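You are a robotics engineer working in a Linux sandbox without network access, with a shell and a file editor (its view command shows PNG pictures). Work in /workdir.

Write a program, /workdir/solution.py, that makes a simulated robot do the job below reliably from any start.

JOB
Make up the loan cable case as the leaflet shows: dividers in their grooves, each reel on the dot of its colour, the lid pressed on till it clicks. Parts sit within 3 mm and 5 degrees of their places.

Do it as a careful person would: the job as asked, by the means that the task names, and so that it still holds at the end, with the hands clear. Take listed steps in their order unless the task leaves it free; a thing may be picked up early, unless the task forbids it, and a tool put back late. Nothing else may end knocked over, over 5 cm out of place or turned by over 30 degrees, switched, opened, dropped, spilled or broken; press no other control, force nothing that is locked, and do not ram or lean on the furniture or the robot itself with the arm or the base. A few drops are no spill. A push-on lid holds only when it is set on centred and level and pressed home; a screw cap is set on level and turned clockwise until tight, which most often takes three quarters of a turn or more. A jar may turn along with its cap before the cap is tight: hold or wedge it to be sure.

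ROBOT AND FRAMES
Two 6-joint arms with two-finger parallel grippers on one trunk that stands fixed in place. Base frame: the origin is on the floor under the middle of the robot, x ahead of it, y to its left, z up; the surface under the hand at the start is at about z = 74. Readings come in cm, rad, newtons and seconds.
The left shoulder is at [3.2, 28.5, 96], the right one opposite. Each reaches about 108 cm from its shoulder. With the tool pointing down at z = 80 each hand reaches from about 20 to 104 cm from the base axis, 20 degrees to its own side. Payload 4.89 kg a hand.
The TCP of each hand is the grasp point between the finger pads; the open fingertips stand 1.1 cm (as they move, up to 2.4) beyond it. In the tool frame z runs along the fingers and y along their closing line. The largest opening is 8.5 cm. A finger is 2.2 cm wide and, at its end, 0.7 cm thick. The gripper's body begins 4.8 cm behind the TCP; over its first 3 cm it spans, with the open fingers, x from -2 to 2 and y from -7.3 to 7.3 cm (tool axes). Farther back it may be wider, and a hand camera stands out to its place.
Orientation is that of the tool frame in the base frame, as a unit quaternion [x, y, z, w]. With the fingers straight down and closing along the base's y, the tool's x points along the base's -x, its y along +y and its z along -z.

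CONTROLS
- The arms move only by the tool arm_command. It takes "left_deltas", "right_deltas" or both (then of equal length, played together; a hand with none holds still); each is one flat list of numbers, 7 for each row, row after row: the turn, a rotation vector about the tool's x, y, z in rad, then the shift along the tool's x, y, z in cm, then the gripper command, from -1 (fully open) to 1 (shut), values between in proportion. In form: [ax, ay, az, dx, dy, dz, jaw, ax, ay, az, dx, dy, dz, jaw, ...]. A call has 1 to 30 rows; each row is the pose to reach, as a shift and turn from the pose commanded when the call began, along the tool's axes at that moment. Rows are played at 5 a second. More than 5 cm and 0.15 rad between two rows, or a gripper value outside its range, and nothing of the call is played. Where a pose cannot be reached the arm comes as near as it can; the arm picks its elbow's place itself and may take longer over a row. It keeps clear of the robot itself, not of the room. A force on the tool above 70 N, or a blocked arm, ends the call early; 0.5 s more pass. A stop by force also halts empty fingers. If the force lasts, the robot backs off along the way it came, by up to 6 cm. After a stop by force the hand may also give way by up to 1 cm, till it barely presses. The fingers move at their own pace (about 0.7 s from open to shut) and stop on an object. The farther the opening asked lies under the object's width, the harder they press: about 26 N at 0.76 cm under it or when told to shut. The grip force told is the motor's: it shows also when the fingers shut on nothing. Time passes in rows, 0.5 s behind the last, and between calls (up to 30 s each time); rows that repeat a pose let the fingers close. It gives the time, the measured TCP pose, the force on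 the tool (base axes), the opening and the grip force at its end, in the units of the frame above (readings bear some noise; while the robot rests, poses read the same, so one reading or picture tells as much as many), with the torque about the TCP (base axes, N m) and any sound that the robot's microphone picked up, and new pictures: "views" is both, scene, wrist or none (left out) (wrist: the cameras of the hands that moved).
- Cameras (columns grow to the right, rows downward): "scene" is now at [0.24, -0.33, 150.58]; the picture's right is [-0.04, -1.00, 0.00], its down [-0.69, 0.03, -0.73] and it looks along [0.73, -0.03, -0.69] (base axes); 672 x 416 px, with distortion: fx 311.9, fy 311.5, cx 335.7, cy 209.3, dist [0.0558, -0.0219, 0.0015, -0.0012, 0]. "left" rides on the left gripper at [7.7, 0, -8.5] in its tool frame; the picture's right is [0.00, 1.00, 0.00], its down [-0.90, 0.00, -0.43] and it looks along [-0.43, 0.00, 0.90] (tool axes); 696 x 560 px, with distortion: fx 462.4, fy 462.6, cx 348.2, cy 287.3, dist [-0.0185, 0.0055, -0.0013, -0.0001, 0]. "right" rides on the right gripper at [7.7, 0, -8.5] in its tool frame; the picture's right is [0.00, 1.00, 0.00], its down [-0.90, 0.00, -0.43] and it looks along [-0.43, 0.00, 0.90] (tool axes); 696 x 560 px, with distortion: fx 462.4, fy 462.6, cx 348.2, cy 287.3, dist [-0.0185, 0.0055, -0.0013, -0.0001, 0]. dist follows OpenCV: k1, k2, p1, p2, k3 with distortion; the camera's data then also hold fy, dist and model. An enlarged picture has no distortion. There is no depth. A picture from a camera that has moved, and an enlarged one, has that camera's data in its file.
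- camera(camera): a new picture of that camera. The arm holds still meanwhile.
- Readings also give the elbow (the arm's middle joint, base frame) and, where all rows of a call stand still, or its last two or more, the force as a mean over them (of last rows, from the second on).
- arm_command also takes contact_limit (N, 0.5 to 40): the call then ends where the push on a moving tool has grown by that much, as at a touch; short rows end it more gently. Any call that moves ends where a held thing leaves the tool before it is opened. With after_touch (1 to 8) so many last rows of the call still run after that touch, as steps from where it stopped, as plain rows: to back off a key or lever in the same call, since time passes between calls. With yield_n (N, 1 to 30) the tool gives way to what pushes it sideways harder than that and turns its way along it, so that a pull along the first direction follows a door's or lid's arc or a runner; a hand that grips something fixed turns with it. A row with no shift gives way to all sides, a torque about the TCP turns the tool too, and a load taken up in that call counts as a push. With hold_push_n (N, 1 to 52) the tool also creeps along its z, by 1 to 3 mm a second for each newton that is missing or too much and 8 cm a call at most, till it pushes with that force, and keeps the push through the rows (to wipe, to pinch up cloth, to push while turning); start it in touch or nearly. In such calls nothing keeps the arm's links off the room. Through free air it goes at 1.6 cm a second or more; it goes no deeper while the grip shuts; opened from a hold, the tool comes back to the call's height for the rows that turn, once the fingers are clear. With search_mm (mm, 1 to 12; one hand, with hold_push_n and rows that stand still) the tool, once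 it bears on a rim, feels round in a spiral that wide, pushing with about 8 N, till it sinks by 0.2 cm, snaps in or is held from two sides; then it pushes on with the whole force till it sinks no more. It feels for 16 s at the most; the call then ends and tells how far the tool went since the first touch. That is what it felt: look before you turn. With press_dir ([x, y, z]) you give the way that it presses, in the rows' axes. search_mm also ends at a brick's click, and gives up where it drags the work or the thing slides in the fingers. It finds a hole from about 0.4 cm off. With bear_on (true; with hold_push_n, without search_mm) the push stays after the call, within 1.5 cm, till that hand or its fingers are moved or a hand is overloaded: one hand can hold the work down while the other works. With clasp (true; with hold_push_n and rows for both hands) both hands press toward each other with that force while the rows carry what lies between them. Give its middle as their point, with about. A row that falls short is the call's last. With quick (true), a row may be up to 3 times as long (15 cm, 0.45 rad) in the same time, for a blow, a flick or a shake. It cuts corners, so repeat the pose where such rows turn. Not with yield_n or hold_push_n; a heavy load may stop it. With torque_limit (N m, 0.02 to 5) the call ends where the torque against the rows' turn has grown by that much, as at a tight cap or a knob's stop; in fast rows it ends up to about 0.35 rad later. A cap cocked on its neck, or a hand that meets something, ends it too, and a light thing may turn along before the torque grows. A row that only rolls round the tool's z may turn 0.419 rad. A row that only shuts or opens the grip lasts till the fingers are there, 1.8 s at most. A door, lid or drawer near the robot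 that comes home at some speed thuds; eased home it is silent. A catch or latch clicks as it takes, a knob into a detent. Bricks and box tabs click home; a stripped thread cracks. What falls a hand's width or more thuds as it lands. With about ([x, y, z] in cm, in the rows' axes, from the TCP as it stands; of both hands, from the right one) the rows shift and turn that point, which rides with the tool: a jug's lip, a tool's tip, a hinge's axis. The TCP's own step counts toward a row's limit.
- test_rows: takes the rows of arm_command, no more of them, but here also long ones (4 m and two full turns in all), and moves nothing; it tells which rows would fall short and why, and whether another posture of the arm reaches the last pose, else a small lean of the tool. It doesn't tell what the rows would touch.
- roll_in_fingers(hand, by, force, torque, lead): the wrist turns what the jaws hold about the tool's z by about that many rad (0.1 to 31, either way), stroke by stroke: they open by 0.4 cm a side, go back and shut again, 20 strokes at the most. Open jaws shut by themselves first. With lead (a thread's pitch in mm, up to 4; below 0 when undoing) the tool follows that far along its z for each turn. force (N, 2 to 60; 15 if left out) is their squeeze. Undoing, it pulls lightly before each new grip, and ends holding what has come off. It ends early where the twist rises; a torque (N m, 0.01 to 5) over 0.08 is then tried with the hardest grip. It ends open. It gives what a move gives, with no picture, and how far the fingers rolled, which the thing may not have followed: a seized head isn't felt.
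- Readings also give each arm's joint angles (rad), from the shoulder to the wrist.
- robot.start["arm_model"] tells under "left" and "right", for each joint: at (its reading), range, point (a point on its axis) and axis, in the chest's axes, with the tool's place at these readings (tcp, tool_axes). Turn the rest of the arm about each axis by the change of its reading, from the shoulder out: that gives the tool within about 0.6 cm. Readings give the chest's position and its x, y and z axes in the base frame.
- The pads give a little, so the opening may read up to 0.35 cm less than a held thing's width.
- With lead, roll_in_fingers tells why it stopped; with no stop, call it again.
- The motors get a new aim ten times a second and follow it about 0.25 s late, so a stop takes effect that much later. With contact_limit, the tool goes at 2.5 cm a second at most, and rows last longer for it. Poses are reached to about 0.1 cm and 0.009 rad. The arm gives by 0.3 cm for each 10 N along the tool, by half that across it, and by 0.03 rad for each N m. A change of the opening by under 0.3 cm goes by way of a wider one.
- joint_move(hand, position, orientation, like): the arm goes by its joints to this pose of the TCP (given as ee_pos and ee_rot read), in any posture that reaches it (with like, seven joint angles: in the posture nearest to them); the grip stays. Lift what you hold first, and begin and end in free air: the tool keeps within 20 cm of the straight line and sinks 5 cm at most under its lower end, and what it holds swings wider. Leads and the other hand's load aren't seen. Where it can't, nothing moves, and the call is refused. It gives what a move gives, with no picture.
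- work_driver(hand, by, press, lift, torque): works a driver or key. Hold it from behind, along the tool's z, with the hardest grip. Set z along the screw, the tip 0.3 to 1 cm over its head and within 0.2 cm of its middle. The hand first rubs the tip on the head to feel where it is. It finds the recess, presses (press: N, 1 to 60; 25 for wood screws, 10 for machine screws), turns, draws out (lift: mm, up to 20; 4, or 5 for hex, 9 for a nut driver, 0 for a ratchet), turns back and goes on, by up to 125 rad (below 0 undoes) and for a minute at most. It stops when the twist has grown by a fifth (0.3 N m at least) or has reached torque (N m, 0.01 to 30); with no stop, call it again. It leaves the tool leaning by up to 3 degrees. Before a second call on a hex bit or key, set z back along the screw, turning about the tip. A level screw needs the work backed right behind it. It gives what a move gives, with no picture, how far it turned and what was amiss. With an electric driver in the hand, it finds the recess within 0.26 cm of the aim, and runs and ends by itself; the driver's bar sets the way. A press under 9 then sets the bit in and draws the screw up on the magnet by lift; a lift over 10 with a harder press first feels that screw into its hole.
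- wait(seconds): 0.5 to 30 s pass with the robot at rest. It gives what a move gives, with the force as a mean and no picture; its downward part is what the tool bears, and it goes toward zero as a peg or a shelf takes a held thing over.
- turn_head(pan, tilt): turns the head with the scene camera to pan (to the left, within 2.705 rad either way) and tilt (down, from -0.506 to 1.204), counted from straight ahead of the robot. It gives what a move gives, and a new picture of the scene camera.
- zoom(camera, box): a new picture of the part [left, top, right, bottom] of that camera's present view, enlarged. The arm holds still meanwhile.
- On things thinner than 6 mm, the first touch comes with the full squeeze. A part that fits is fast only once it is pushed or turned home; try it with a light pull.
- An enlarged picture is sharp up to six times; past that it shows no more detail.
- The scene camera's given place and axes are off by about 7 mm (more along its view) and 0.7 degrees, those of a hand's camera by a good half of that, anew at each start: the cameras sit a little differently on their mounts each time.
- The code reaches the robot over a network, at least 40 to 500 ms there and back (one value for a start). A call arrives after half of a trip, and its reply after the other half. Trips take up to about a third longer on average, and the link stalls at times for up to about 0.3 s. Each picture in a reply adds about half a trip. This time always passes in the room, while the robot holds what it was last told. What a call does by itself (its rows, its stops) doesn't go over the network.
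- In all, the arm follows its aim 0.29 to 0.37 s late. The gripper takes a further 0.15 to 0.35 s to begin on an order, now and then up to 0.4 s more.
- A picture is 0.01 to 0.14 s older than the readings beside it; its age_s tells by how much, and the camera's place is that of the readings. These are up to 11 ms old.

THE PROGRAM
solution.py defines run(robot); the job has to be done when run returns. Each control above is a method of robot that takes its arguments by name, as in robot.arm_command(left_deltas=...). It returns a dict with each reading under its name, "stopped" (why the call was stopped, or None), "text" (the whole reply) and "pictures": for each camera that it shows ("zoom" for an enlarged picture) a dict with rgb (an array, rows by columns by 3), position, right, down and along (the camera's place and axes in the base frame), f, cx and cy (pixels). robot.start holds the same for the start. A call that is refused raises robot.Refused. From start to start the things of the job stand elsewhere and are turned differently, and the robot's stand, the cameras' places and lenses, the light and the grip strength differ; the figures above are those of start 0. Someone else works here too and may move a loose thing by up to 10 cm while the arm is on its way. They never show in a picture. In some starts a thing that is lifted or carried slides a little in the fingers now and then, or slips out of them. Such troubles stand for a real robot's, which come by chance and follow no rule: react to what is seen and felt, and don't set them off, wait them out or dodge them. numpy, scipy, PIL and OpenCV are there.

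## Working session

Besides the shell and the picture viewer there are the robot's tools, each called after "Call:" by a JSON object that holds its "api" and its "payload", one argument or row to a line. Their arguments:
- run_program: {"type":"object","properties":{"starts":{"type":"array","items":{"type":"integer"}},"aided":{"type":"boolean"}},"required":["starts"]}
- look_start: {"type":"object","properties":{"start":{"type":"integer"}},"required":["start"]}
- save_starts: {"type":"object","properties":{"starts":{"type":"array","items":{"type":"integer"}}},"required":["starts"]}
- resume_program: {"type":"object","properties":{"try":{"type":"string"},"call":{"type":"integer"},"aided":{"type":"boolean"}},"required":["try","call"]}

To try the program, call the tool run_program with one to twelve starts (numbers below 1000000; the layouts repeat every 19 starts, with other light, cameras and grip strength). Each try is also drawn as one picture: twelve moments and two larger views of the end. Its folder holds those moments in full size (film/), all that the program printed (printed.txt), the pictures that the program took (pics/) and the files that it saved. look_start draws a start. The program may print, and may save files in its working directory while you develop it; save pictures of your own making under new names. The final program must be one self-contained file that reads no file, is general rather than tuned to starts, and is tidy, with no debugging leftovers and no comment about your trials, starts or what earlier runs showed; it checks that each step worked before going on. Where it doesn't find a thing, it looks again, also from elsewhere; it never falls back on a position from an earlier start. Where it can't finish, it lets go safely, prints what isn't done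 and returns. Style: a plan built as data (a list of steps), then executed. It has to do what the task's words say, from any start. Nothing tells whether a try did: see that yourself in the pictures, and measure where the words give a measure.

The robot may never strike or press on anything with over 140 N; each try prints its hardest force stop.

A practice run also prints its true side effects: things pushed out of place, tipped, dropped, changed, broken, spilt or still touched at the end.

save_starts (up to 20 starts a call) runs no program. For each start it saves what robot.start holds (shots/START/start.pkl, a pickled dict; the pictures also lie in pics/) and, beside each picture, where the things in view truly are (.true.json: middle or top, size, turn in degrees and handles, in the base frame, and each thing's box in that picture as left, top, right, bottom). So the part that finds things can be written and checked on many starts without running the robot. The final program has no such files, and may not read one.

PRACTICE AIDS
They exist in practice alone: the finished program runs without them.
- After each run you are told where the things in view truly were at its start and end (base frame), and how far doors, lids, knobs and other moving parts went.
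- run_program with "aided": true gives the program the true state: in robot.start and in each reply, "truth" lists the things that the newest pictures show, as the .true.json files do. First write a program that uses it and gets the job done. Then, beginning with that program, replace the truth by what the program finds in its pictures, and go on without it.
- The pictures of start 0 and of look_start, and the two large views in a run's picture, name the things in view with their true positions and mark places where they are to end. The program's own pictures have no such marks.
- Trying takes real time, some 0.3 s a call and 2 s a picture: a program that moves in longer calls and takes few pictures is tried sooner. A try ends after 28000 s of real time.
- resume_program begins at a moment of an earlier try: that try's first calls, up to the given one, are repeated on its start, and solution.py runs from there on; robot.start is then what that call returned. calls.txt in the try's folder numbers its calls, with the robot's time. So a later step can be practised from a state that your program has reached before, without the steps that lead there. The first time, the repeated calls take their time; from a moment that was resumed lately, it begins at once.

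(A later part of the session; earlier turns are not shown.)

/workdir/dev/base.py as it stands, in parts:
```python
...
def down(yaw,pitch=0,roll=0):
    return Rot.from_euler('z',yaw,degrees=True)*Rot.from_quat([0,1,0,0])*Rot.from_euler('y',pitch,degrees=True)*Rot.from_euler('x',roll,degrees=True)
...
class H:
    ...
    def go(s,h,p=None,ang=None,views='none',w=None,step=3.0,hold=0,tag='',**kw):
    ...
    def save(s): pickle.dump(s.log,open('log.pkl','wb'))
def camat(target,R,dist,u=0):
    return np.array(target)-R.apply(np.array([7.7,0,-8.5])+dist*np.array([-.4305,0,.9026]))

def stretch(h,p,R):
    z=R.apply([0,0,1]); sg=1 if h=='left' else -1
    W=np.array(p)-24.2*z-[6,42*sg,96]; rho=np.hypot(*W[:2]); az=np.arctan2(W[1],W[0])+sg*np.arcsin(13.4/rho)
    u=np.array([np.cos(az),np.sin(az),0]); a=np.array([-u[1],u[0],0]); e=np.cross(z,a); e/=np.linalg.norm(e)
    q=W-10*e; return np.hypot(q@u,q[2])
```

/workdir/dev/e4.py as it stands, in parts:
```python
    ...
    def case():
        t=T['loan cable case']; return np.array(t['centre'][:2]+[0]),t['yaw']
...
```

View /workdir/pics/a.png

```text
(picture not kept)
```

```bash
cd /workdir
cat > dev/a_core.py <<'E'
"""Make up the loan cable case: dividers into their grooves, reels onto their dots, lid pressed on.

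Lengths are in cm, angles in degrees unless they are rotation vectors, poses are 4x4 matrices.
Every thing is modelled by boxes and cylinders. It is found by trying many poses against the
colours in the hand cameras' pictures, and then measured by fitting the model's edges to them.
"""
from collections import namedtuple
from functools import cached_property
from itertools import product

import cv2
import numpy as np
from numpy.linalg import inv, norm
from scipy.ndimage import gaussian_filter1d, map_coordinates
from scipy.spatial.transform import Rotation

# ---------------------------------------------------------------- poses

X, Y, Z = np.eye(3)


def pose(at=(0, 0, 0), axes=np.eye(3)):
    matrix = np.eye(4)
    matrix[:3, :3], matrix[:3, 3] = axes, at
    return matrix


def turn(axis, degrees):
    return Rotation.from_rotvec(np.radians(degrees) * np.asarray(axis, float)).as_matrix()


def rotvec(axes):
    return Rotation.from_matrix(axes[:3, :3]).as_rotvec()


def nudge(step):
    """The pose of a shift (first three numbers) and a rotation vector (last three)."""
    return pose(step[:3], Rotation.from_rotvec(step[3:]).as_matrix())


def moved(matrix, by):
    return pose(matrix[:3, 3] + by, matrix[:3, :3])


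def apply(matrix, points):
    return points @ matrix[:3, :3].T + matrix[:3, 3]


def unit(vectors):
    return vectors / np.maximum(norm(vectors, axis=-1, keepdims=True), 1e-9)


def wrap(degrees):
    return (degrees + 180) % 360 - 180


def heading(matrix):
    return np.degrees(np.arctan2(matrix[1, 0], matrix[0, 0]))


def angle(a, b):
    return np.degrees(np.arccos(np.clip(a @ b, -1, 1)))


def gap(a, b):
    """Distance and angle between two poses."""
    return norm(a[:3, 3] - b[:3, 3]), np.degrees(norm(rotvec(inv(a) @ b)))


# ---------------------------------------------------------------- shapes

TABLE = 74.0
CASE_HALF, CASE_HEIGHT, WALL, FLOOR, PITCH = np.array([10.11, 6.8]), 3.6, 0.26, 0.4, 6.66
DIVIDER_HEIGHT, LONG, SHORT = 2.6, 19.5, 12.9
REEL_RADIUS, REEL_BODY, REEL_HEIGHT, HUB_RADIUS = 2.87, 1.7, 2.9, 0.8
LID_HALF, LID_SKIRT, LID_TOP, HANDLE_HALF, LID_HEIGHT = np.array([10.45, 7.15]), 0.7, 0.95, (3.5, 0.7), 2.6
DOTS = {"white": (1, 1), "green": (0, 1), "yellow": (-1, 1), "red": (1, -1), "orange": (0, -1), "blue": (-1, -1)}

Piece = namedtuple("Piece", "round centre half paint")


def box(x, y, z, paint):
    """A box; each extent is a (from, to) pair or a half width about zero."""
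    spans = np.array([sorted(s) if np.ndim(s) else (-s, s) for s in (x, y, z)], float)
    return Piece(False, spans.mean(1), np.diff(spans)[:, 0] / 2, paint)


def disc(radius, z, paint, at=(0, 0)):
    return Piece(True, np.array([*at, np.mean(z)]), np.array([radius, radius, (z[1] - z[0]) / 2]), paint)


class Shape:
    """A rigid set of painted boxes and upright cylinders."""

    def __init__(self, pieces, traced=()):
        self.pieces, self.traced = pieces, traced
        self.round, self.centre, self.half, self.paint = map(np.array, zip(*pieces))
        self.low, self.high = (self.centre - self.half).min(0), (self.centre + self.half).max(0)

    def cast(self, origin, rays):
        """Depth and paint of the first piece along each ray."""
        start, rays = origin - self.centre, np.where(abs(rays) < 1e-9, 1e-9, rays)[:, None]
        middle, reach = -start / rays, self.half / abs(rays)
        enter, leave = (middle - reach).max(2), (middle + reach).min(2)
        if self.round.any():
            flat, start, radius = rays[:, 0, :2], start[self.round, :2], self.half[self.round, 0]
            a = (flat ** 2).sum(1, keepdims=True)
            middle = -flat @ start.T / a
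            square = middle ** 2 - ((start ** 2).sum(1) - radius ** 2) / a
            reach = np.where(square > 0, np.sqrt(abs(square)), -1)
            enter[:, self.round] = np.maximum(enter[:, self.round], middle - reach)
            leave[:, self.round] = np.minimum(leave[:, self.round], middle + reach)
        enter[(enter > leave) | (enter < 0)] = np.inf
        return enter.min(1), self.paint[enter.argmin(1)]

    def distance(self, points):
        """Distance of each point from the shape; below zero inside it."""
        offset = points[:, None] - self.centre
        excess = abs(offset) - self.half
        excess[:, self.round, 0] = norm(offset[:, self.round, :2], axis=2) - self.half[self.round, 0]
        excess[:, self.round, 1] = -np.inf
        return (norm(np.maximum(excess, 0), axis=2) + np.minimum(excess.max(2), 0)).min(1)

    def wires(self, spacing, paints=None):
        """Points along the pieces' edges, with their tangents and paints."""
        found = []
        for piece in self.pieces:
            if paints is not None and piece.paint not in paints:
                continue
            levels = (1,) if piece.half[2] < 0.03 else (-1, 1)
            if piece.round:
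                count = max(20, int(2 * np.pi * piece.half[0] / spacing))
                for level, a in product(levels, np.linspace(0, 2 * np.pi, count, endpoint=False)):
                    found.append((piece.centre + piece.half * (np.cos(a), np.sin(a), level),
                                  (-np.sin(a), np.cos(a), 0), piece.paint))
                continue
            for along in range(len(levels) + 1):
                count = int(np.ceil(2 * piece.half[along] / spacing))
                spots = [(-1, 1), (-1, 1), levels]
                spots[along] = (np.arange(count) + 0.5) * 2 / count - 1
                found += [(piece.centre + piece.half * s, np.eye(3)[along], piece.paint) for s in product(*spots)]
        return tuple(map(np.array, zip(*found)))

    @cached_property
    def edges(self):
        return self.wires(0.3, self.traced)

    @cached_property
    def skin(self):
        """Points that stand for the shape when it is tested against others."""
        points = self.wires(0.7)[0]
        return points[np.unique(np.round(points / 0.3), axis=0, return_index=True)[1]]


def frame(half, width, z, paint):
    """Four bars round a rectangle."""
    return ([box((s * half[0], s * (half[0] - width)), half[1], z, paint) for s in (-1, 1)]
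            + [box(half[0] - width, (s * half[1], s * (half[1] - width)), z, paint) for s in (-1, 1)])


def cell(colour):
    return np.array(DOTS[colour]) * (PITCH, PITCH / 2)


def case_shape():
    pieces = frame(CASE_HALF, WALL, (0, CASE_HEIGHT - 0.01), "grey")
    pieces += frame(CASE_HALF, WALL, (CASE_HEIGHT - 0.01, CASE_HEIGHT), "rim")
    pieces.append(box(*(CASE_HALF - WALL), (0, FLOOR), "grey"))
    for colour in DOTS:
        pieces += [disc(1.34, (FLOOR, FLOOR + 0.02), "outline", cell(colour)),
                   disc(1.2, (FLOOR, FLOOR + 0.03), colour, cell(colour))]
    return Shape(pieces, ("rim", "outline"))


def divider_shape(length, notches, notched_edge):
    """A plate along x with z up and its origin in the middle, notched from the top (1) or bottom (-1)."""
    cuts = [-length / 2, *(x + s * 0.2 for x in notches for s in (-1, 1)), length / 2]
    half = DIVIDER_HEIGHT / 2
    pieces = [box(span, 0.15, half, "olive") for span in zip(cuts[::2], cuts[1::2])]
    pieces += [box((x - 0.2, x + 0.2), 0.15, (0, -notched_edge * half), "olive") for x in notches]
    return Shape(pieces, ("olive",))


def reel_shape(colour):
    return Shape([disc(2.9, (0, 0.3), "dark"), disc(REEL_RADIUS, (0.3, 1.5), colour),
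                  disc(2.15, (0.3, 1.51), "dark"), disc(HUB_RADIUS, (1.5, REEL_HEIGHT), "dark")], (colour,))


CASE = case_shape()
LONG_DIVIDER = divider_shape(LONG, (-PITCH / 2, PITCH / 2), 1)
SHORT_DIVIDER = divider_shape(SHORT, (0,), -1)
LID = Shape([box(*LID_HALF, (0, LID_TOP), "clear"), box(*HANDLE_HALF, (LID_TOP, LID_HEIGHT), "olive")],
            ("clear", "olive"))
STAND = Shape([box(6, 6, (0, 1.2), "wood")]
              + [box(6, (y + s * 0.2, y + s * 0.9), (1.2, 2), "wood") for y in (-4.5, 0, 4.5) for s in (-1, 1)],
              ("wood",))


def tip_length(opening):
    """How far the fingertips stand beyond the TCP."""
    return float(np.interp(opening, (0, 2, 3, 4.3, 6.4, 7.5, 8.5), (2.4, 2.38, 2.32, 2.2, 1.8, 1.5, 1.1)))


def hand_shape(opening):
    tip, inner = tip_length(opening), opening / 2
    pieces = [box(3.8, 4.4, (-20, -7), "hand"), box((3.8, 10), 2.5, (-12, -8.8), "hand")]
    for s in (-1, 1):
        pieces += [box(1.1, (s * inner, s * (inner + 0.7)), (tip - 3.8, tip), "hand"),
                   box(1.1, (s * (inner + 0.7), s * (inner + 1.3)), (tip - 3.8, tip - 1.3), "hand"),
                   box(1.6, (s * (inner + 0.1), s * (inner + 2.4)), (tip - 6, tip - 3.8), "hand"),
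                   box(2, (s * 0.6, s * (inner / 3 + 5.9)), (-9, tip - 6), "hand")]
    return Shape(pieces)


class Thing:
    """A shape and where it is believed to be. A thing with a host rides with that host."""

    def __init__(self, name, shape, at=None):
        self.name, self.shape, self.host, self.local = name, shape, None, at

    @property
    def pose(self):
        return self.local if self.host is None else self.host.pose @ self.local

    @pose.setter
    def pose(self, matrix):
        self.local = matrix if self.host is None else inv(self.host.pose) @ matrix

    def ride(self, host):
        matrix, self.host = self.pose, host
        self.pose = matrix


# ---------------------------------------------------------------- pictures

TABLE_TINT = np.array([1.105, 1.0, 0.89])
# paint: windows of hue (degrees), saturation and brightness, from the logarithms of the colour ratios
PALETTE = {
    "red": ((-20, 24), (0.4, 9), (-1.8, 9)),
    "orange": ((32, 69), (0.72, 9), (-0.75, 9)),
    "yellow": ((72, 94), (0.8, 9), (-1.2, 9)),
    "green": ((130, 170), (0.5, 9), (-1.8, 9)),
    "blue": ((205, 262), (0.33, 9), (-1.8, 9)),
    "olive": ((80, 140), (0.16, 0.8), (-1.9, 0.6)),
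    "wood": ((36, 72), (0.33, 1.3), (-2.2, 0.9)),
    "white": (None, (-9, 0.11), (0.25, 9)),
    "grey": (None, (-9, 0.085), (-0.3, 9)),
    "dark": (None, (-9, 0.35), (-9, -0.25)),
}
# paints that are told from their surroundings by being brighter (1) or darker (-1)
CONTRAST = {"rim": 1, "clear": 1, "white": 1, "outline": -1}


def window(values, span, softness):
    return np.clip(np.minimum(values - span[0], span[1] - values) / softness + 0.5, 0, 1)


class View:
    """One picture with its camera, which sits at `mount` on a `carrier` pose."""

    def __init__(self, picture, carrier, mount, balance=None, opening=None):
        self.rgb = picture["rgb"].astype(np.float32)
        self.size = np.array(self.rgb.shape[1::-1])
        self.focal = np.array([picture["f"], picture.get("fy", picture["f"])])
        self.middle = np.array([picture["cx"], picture["cy"]])
        self.lens = picture.get("dist", np.zeros(5))
        self.carrier, self.pose, self.masks = carrier, carrier @ mount, {}
        self.hand = [] if opening is None else [Thing("hand", hand_shape(opening), carrier)]
        self.balance = self.table_colour() / TABLE_TINT if balance is None else balance

    def distort(self, xy):
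        k1, k2, p1, p2, k3 = self.lens
        x, y = xy[..., 0], xy[..., 1]
        r = np.minimum(x * x + y * y, 2)
        gain = 1 + r * (k1 + r * (k2 + r * k3))
        return np.stack([x * gain + 2 * p1 * x * y + p2 * (r + 2 * x * x),
                         y * gain + 2 * p2 * x * y + p1 * (r + 2 * y * y)], -1)

    def project(self, points, camera=None):
        local = apply(inv(self.pose if camera is None else camera), points)
        return self.distort(local[..., :2] / np.maximum(local[..., 2:], 0.01)) * self.focal + self.middle

    def rays(self, pixels):
        """Directions through pixels, scaled to one unit of depth."""
        xy = wanted = (pixels - self.middle) / self.focal
        for _ in range(3):
            xy = xy + wanted - self.distort(xy)
        return np.column_stack([xy, np.ones(len(xy))]) @ self.pose[:3, :3].T

    def at_height(self, pixels, height):
        rays = self.rays(pixels)
        return self.pose[:3, 3] + rays * ((height - self.pose[2, 3]) / np.minimum(rays[:, 2], -1e-3))[:, None]

    def inside(self, pixels, margin=1):
        return ((pixels > margin) & (pixels < self.size - 1 - margin)).all(-1)

    def cast(self, pixels, things):
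        """Depth, paint and index of the first of these things behind each pixel."""
        rays = self.rays(pixels)
        depth, paint, index = np.full(len(rays), np.inf), np.full(len(rays), "", "U8"), np.full(len(rays), -1)
        for i, thing in enumerate(things):
            back, shape = inv(thing.pose), thing.shape
            origin, local = apply(back, self.pose[:3, 3]), rays @ back[:3, :3].T
            miss = norm(np.cross(unit(local), (shape.low + shape.high) / 2 - origin), axis=1)
            near = np.flatnonzero(miss < norm(shape.high - shape.low) / 2)
            hit, painted = shape.cast(origin, local[near])
            first = hit < depth[near]
            depth[near[first]], paint[near[first]], index[near[first]] = hit[first], painted[first], i
        return depth, paint, index

    def table_colour(self):
        grid = np.array(list(product(np.arange(66, 100), np.arange(-45, 45), [TABLE])))
        pixels = self.project(grid)
        u, v = pixels[self.inside(pixels)].astype(int).T
        colours = self.rgb[v, u]
        warm = colours[:, 0] / (colours[:, 2] + 1)
        colours = colours[(colours.mean(1) > 0.6 * np.median(colours)) & (warm > np.percentile(warm, 25))]
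        return np.median(colours, 0) + 3

    @cached_property
    def colour(self):
        """Hue, saturation and brightness of every pixel, relative to the table."""
        red, green, blue = cv2.split(np.log((cv2.GaussianBlur(self.rgb, (0, 0), 0.8) + 3) / self.balance))
        hue = (np.degrees(np.arctan2(green - blue, red - green)) + 60) % 360 - 60
        return hue, np.hypot(red - green, green - blue), np.maximum(np.maximum(red, green), blue)

    def mask(self, paint):
        """How well each pixel matches a paint, from 0 to 1."""
        if paint not in self.masks:
            (hue, saturation, brightness), (hues, saturations, brightnesses) = self.colour, PALETTE[paint]
            match = window(saturation, saturations, 0.07) * window(brightness, brightnesses, 0.2)
            self.masks[paint] = (match * window(hue, hues, 8) if hues else match).astype(np.float32)
        return self.masks[paint]


# ---------------------------------------------------------------- fitting edges

Marks = namedtuple("Marks", "points pixels normals weights")


def visible_edges(view, members, others):
    """Points of the members' outlines that this view should show: place, pixel, outward normal and paint."""
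    things, found = members + others + view.hand, []
    for member in members:
        points, tangents, paints = member.shape.edges
        points, tangents = apply(member.pose, points), tangents @ member.pose[:3, :3].T
        pixels = view.project(points)
        along = unit(view.project(points + 0.01 * tangents) - pixels)
        seen = view.inside(pixels, 5)
        points, pixels, paints, normals = points[seen], pixels[seen], paints[seen], along[seen, ::-1] * (1, -1)
        depth = apply(inv(view.pose), points)[:, 2]
        sides = []
        for sign in (-1, 1):
            hit, paint, index = view.cast(pixels + sign * 1.5 * normals, things)
            sides.append(((paint == paints) & (index == things.index(member)) & (abs(hit - depth) < 1),
                          (paint != paints) & (hit > depth - 0.4) & (paint != "hand")))
        forward, backward = sides[0][0] & sides[1][1], sides[1][0] & sides[0][1]
        normals[backward] *= -1
        keep = forward | backward
        found.append((points[keep], pixels[keep], normals[keep], paints[keep]))
    return tuple(map(np.concatenate, zip(*found)))


def find_marks(view, members, others, reach):
    """For each expected outline point, the matching edge in the picture within `reach` cm."""
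    points, pixels, normals, paints = visible_edges(view, members, others)
    if not len(points):
        return Marks(points, pixels, normals, np.zeros(0))
    span = np.maximum(reach * view.focal[0] / norm(points - view.pose[:3, 3], axis=1), 2.5)
    steps = np.arange(-np.ceil(span.max()) - 3, np.ceil(span.max()) + 3.1, 0.5)
    spots = pixels[:, None] + normals[:, None] * steps[:, None]
    beside = normals[:, None, ::-1] * (1, -1)

    def profile(image, rows):
        maps = [(spots[rows] + k * beside[rows]).astype(np.float32) for k in (-1, 0, 1)]
        return sum(cv2.remap(image, m, None, cv2.INTER_LINEAR, borderMode=cv2.BORDER_REPLICATE) for m in maps) / 3

    slope = gaussian_filter1d(profile(view.rgb, slice(None)) / view.balance, 1.4, axis=1, order=1) * 2
    strength = np.zeros(slope.shape[:2])
    for paint in set(paints):
        rows = paints == paint
        if paint in CONTRAST:
            strength[rows] = np.maximum(-CONTRAST[paint] * slope[rows].mean(2), 0)
        else:
            drop = -gaussian_filter1d(profile(view.mask(paint), rows), 4, axis=1, order=1) * 10
            strength[rows] = norm(slope[rows], axis=2) * np.clip(2 * drop - 0.4, 0, 1)
    peak = (strength >= np.roll(strength, 1, 1)) & (strength > np.roll(strength, -1, 1))
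    score = np.sqrt(strength) * peak * np.maximum(1 - (steps / span[:, None]) ** 2, 0)
    rows, best = np.arange(len(points)), np.clip(score.argmax(1), 1, len(steps) - 2)
    before, top, after = (strength[rows, best + k] for k in (-1, 0, 1))
    offset = steps[best] + 0.25 * np.clip((after - before) / np.maximum(2 * top - before - after, 1e-6), -1, 1)
    weights = np.clip(top / 0.04 - 0.3, 0, 1) * (score[rows, best] > 0)
    return Marks(points, pixels + normals * offset[:, None], normals, weights)


def solve(residuals, weights, prior, spread, scale):
    """Robust least squares for a small step; `prior` and `spread` say where it is expected."""
    step = np.zeros(len(spread))
    base = residuals(step)
    jacobian = np.column_stack([(residuals(d) - base) / 1e-4 for d in np.eye(len(step)) * 1e-4])
    for _ in range(8):
        # Neighbouring edge points share their errors, so each counts as a fraction of a reading.
        trust = 0.25 * weights / (1 + ((base + jacobian @ step) / scale) ** 2) ** 2
        normal = jacobian.T @ (jacobian * trust[:, None]) + np.diag(spread ** -2.0)
        step = np.linalg.solve(normal, prior / spread ** 2 - jacobian.T @ (trust * base))
    return step, np.sqrt(np.diag(inv(normal)))


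def spread(shift, rise, lean, spin):
    """Expected errors of a pose along and about its own axes."""
    return np.array([shift, shift, rise, *np.radians([lean, lean, spin])])


Fit = namedtuple("Fit", "support count error")


def fit(members, views, others, freedom, reaches=(0.7, 0.4, 0.2, 0.12)):
    """Move the first member, with those that ride on it, till their edges lie on the pictures' edges."""
    thing = members[0]
    start = thing.pose
    for reach in reaches:
        marks, now = [find_marks(view, members, others, reach) for view in views], thing.pose
        weights = np.concatenate([m.weights for m in marks])
        if weights.sum() < 8:
            return Fit(0, 0, freedom)

        def residuals(step):
            change = now @ nudge(step) @ inv(now)
            return np.concatenate([((view.project(apply(change, m.points)) - m.pixels) * m.normals).sum(1)
                                   for view, m in zip(views, marks)])

        back = inv(now) @ start
        step, error = solve(residuals, weights, np.r_[back[:3, 3], rotvec(back)], freedom, 1 + 14 * reach)
        thing.pose = now @ nudge(step)
    agreeing = (weights * (abs(residuals(step)) < 2)).sum()
    return Fit(agreeing / len(weights), agreeing, error)


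def calibrate(views, mount, case, others):
    """Find how a camera really sits on its hand, from views of the case out of several directions."""
    start, freedom = mount, np.r_[spread(0.5, 0.5, 0.8, 0.8), spread(3, 0.03, 0.01, 10)]
    for reach in (0.9, 0.7, 0.4, 0.2, 0.12, 0.12):
        marks, now = [find_marks(view, [case], others, reach) for view in views], case.pose
        weights = np.concatenate([m.weights for m in marks])

        def residuals(step):
            seat, change = mount @ nudge(step[:6]), now @ nudge(step[6:]) @ inv(now)
            return np.concatenate([((view.project(apply(change, m.points), view.carrier @ seat) - m.pixels)
                                    * m.normals).sum(1) for view, m in zip(views, marks)])

        back = inv(mount) @ start
        prior = np.r_[back[:3, 3], rotvec(back), 0, 0, TABLE - now[2, 3], 0, 0, 0]
        step, _ = solve(residuals, weights, prior, freedom, 1 + 14 * reach)
        support = (weights * (abs(residuals(step)) < 1.5)).sum() / max(len(weights), 1)
        mount, case.pose = mount @ nudge(step[:6]), now @ nudge(step[6:])
        for view in views:
            view.pose = view.carrier @ mount
    return mount, support
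E
cat > dev/e5.py <<'E'
def run(robot):
    h=H(robot)
    try: job(h,robot)
    finally: h.save()
def job(h,robot):
    T={}
    def upd(r):
        for t in r.get('truth',[]): T[t['name']]=t
    upd(robot.start); h.log.append(robot.start)
    def look(hand,P,yaw,pitch,d,tag,roll=0):
        for k in range(12):
            R=down(yaw,pitch-3*k,roll); p=camat(P,R,d)
            if stretch(hand,p,R)<81: break
        else: return
        cur=h.cmd[hand][0]
        h.go(hand,p,(yaw,pitch-3*k,roll),'wrist',hold=4); h.r['tag']=tag; upd(h.r)
    for hand,sg in (('left',1),('right',-1)):
        C=np.array(T['loan cable case']['centre'])
        for yaw,pitch,roll,d in [(0,-5,0,32),(-60*sg,-5,0,27),(0,-22,0,25),(60*sg,0,0,27),(0,0,15*sg,27)]: look(hand,C,yaw,pitch,d,'cal',roll)
        if hand=='left':
            for n in ('divider stand','clear case lid'):
                for yaw in (-50,0,40): look(hand,np.array(T[n]['centre']),yaw,-8,26,n)
        else:
            for c in ('white','green','yellow','red','orange','blue'):
                n=c+' cable reel'
                for yaw,pit in ((-30,15),(45,0)): look(hand,np.array(T[n]['centre']),yaw,pit,18,n)
        h.go(hand,[60,35*sg,98],(0,0,0))
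E
cat dev/base.py dev/e5.py > solution.py
```

```text
(no output)
```

Call:
{"api": "run_program", "payload": {
  "starts": [9,10,11,13],
  "aided": true
}}

```text
start 9: the program ran to its end; ended at 110 s after 30 calls; force stops 0; side effects: none; picture: runs/007_start9/film.png
truly, at the start (base frame, cm): loan cable case middle [77.0, -0.5, 75.8], turned -89.0 degrees; yellow cable reel middle [68.4, -33.1, 75.4], turned -158.0 degrees; green cable reel middle [81.3, -21.2, 75.4], turned -26.0 degrees; white cable reel middle [69.4, -18.5, 75.4], turned 71.0 degrees; blue cable reel middle [98.1, -31.9, 75.4], turned 129.0 degrees; orange cable reel middle [92.9, -16.8, 75.4], turned -136.0 degrees; red cable reel middle [82.7, -32.3, 75.4], turned -63.0 degrees; long divider middle [78.5, 23.4, 76.5], turned -114.0 degrees; short divider middle [70.2, 27.1, 76.5], turned -114.0 degrees; short divider middle [74.4, 25.2, 76.5], turned -114.0 degrees; clear case lid middle [93.1, 22.3, 75.3], turned -95.0 degrees; divider stand middle [74.4, 25.2, 75.0], turned -114.0 degrees
truly, at the end (base frame, cm): loan cable case middle [77.0, -0.5, 75.8], turned -89.0 degrees; yellow cable reel middle [68.4, -33.1, 75.4], turned -158.0 degrees; green cable reel middle [81.3, -21.2, 75.4], turned -26.0 degrees; white cable reel middle [69.4, -18.5, 75.4], turned 71.0 degrees; blue cable reel middle [98.1, -31.9, 75.4], turned 129.0 degrees; orange cable reel middle [92.9, -16.8, 75.4], turned -136.0 degrees; red cable reel middle [82.7, -32.3, 75.4], turned -63.0 degrees; long divider middle [78.5, 23.4, 76.5], turned -114.0 degrees; short divider middle [70.2, 27.1, 76.5], turned -114.0 degrees; short divider middle [74.4, 25.2, 76.5], turned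 -114.0 degrees; clear case lid middle [93.1, 22.3, 75.3], turned -95.0 degrees; divider stand middle [74.4, 25.2, 75.0], turned -114.0 degrees

start 10: the program ran to its end; ended at 111 s after 30 calls; force stops 0; side effects: none; picture: runs/007_start10/film.png
truly, at the start (base frame, cm): loan cable case middle [79.0, -1.7, 75.8], turned -79.0 degrees; yellow cable reel middle [70.4, -33.2, 75.4], turned -169.0 degrees; green cable reel middle [81.8, -20.4, 75.4], turned -23.0 degrees; white cable reel middle [69.9, -19.9, 75.4], turned 73.0 degrees; blue cable reel middle [99.0, -32.5, 75.4], turned 121.0 degrees; orange cable reel middle [94.2, -7.8, 75.4], turned -96.0 degrees; red cable reel middle [85.1, -29.7, 75.4], turned -68.0 degrees; long divider middle [75.6, 20.9, 76.5], turned -110.0 degrees; short divider middle [67.1, 24.0, 76.5], turned -110.0 degrees; short divider middle [71.3, 22.4, 76.5], turned -110.0 degrees; clear case lid middle [91.8, 26.2, 75.3], turned -70.0 degrees; divider stand middle [71.3, 22.4, 75.0], turned -110.0 degrees
truly, at the end (base frame, cm): loan cable case middle [79.0, -1.7, 75.8], turned -79.0 degrees; yellow cable reel middle [70.4, -33.2, 75.4], turned -169.0 degrees; green cable reel middle [81.8, -20.4, 75.4], turned -23.0 degrees; white cable reel middle [76.0, -25.5, 75.4], turned 77.0 degrees; blue cable reel middle [99.0, -32.5, 75.4], turned 121.0 degrees; orange cable reel middle [94.2, -7.8, 75.4], turned -96.0 degrees; red cable reel middle [85.1, -29.7, 75.4], turned -68.0 degrees; long divider middle [75.6, 20.9, 76.5], turned -110.0 degrees; short divider middle [67.1, 24.0, 76.5], turned -110.0 degrees; short divider middle [71.3, 22.4, 76.5], turned -110.0 degrees; clear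 case lid middle [91.8, 26.2, 75.3], turned -70.0 degrees; divider stand middle [71.3, 22.4, 75.0], turned -110.0 degrees

start 11: the program ran to its end; ended at 111 s after 29 calls; force stops 0; side effects: none; picture: runs/007_start11/film.png
truly, at the start (base frame, cm): loan cable case middle [85.1, 1.6, 75.8], turned -122.0 degrees; yellow cable reel middle [69.6, -34.2, 75.4], turned -149.0 degrees; green cable reel middle [81.8, -19.5, 75.4], turned -45.0 degrees; white cable reel middle [70.5, -23.5, 75.4], turned 66.0 degrees; blue cable reel middle [93.3, -35.1, 75.4], turned 128.0 degrees; orange cable reel middle [93.0, -23.0, 75.4], turned -157.0 degrees; red cable reel middle [82.4, -33.4, 75.4], turned -54.0 degrees; long divider middle [79.2, 28.8, 76.5], turned -74.0 degrees; short divider middle [70.6, 26.2, 76.5], turned -74.0 degrees; short divider middle [74.9, 27.5, 76.5], turned -74.0 degrees; clear case lid middle [92.6, 29.8, 75.3], turned -85.0 degrees; divider stand middle [74.9, 27.5, 75.0], turned -74.0 degrees
truly, at the end (base frame, cm): loan cable case middle [85.1, 1.6, 75.8], turned -122.0 degrees; yellow cable reel middle [69.6, -34.2, 75.4], turned -149.0 degrees; green cable reel middle [81.8, -19.5, 75.4], turned -45.0 degrees; white cable reel middle [70.5, -23.5, 75.4], turned 66.0 degrees; blue cable reel middle [93.3, -35.1, 75.4], turned 128.0 degrees; orange cable reel middle [93.0, -23.0, 75.4], turned -157.0 degrees; red cable reel middle [82.4, -33.4, 75.4], turned -54.0 degrees; long divider middle [79.2, 28.8, 76.5], turned -74.0 degrees; short divider middle [70.6, 26.2, 76.5], turned -74.0 degrees; short divider middle [74.9, 27.5, 76.5], turned -74.0 degrees; clear case lid middle [92.6,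 29.8, 75.3], turned -85.0 degrees; divider stand middle [74.9, 27.5, 75.0], turned -74.0 degrees

start 13: the program ran to its end; ended at 102 s after 29 calls; force stops 0; side effects: none; picture: runs/007_start13/film.png
truly, at the start (base frame, cm): loan cable case middle [84.3, -2.4, 75.8], turned -95.0 degrees; yellow cable reel middle [70.3, -32.2, 75.4], turned -141.0 degrees; green cable reel middle [81.8, -20.4, 75.4], turned -48.0 degrees; white cable reel middle [71.0, -22.7, 75.4], turned 18.0 degrees; blue cable reel middle [91.3, -31.0, 75.4], turned 111.0 degrees; orange cable reel middle [92.2, -21.2, 75.4], turned -149.0 degrees; red cable reel middle [79.8, -32.5, 75.4], turned -19.0 degrees; long divider middle [77.3, 23.3, 76.5], turned -108.0 degrees; short divider middle [68.8, 26.1, 76.5], turned -108.0 degrees; short divider middle [73.1, 24.7, 76.5], turned -108.0 degrees; clear case lid middle [91.8, 27.6, 75.3], turned -96.0 degrees; divider stand middle [73.1, 24.7, 75.0], turned -108.0 degrees
truly, at the end (base frame, cm): loan cable case middle [84.3, -2.4, 75.8], turned -95.0 degrees; yellow cable reel middle [70.3, -32.2, 75.4], turned -141.0 degrees; green cable reel middle [81.8, -20.4, 75.4], turned -48.0 degrees; white cable reel middle [71.0, -22.7, 75.4], turned 18.0 degrees; blue cable reel middle [91.3, -31.0, 75.4], turned 111.0 degrees; orange cable reel middle [92.2, -21.2, 75.4], turned -149.0 degrees; red cable reel middle [79.8, -32.5, 75.4], turned -19.0 degrees; long divider middle [77.3, 23.3, 76.5], turned -108.0 degrees; short divider middle [68.8, 26.1, 76.5], turned -108.0 degrees; short divider middle [73.1, 24.7, 76.5], turned -108.0 degrees; clear case lid middle [91.8, 27.6, 75.3], turned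 -96.0 degrees; divider stand middle [73.1, 24.7, 75.0], turned -108.0 degrees
```

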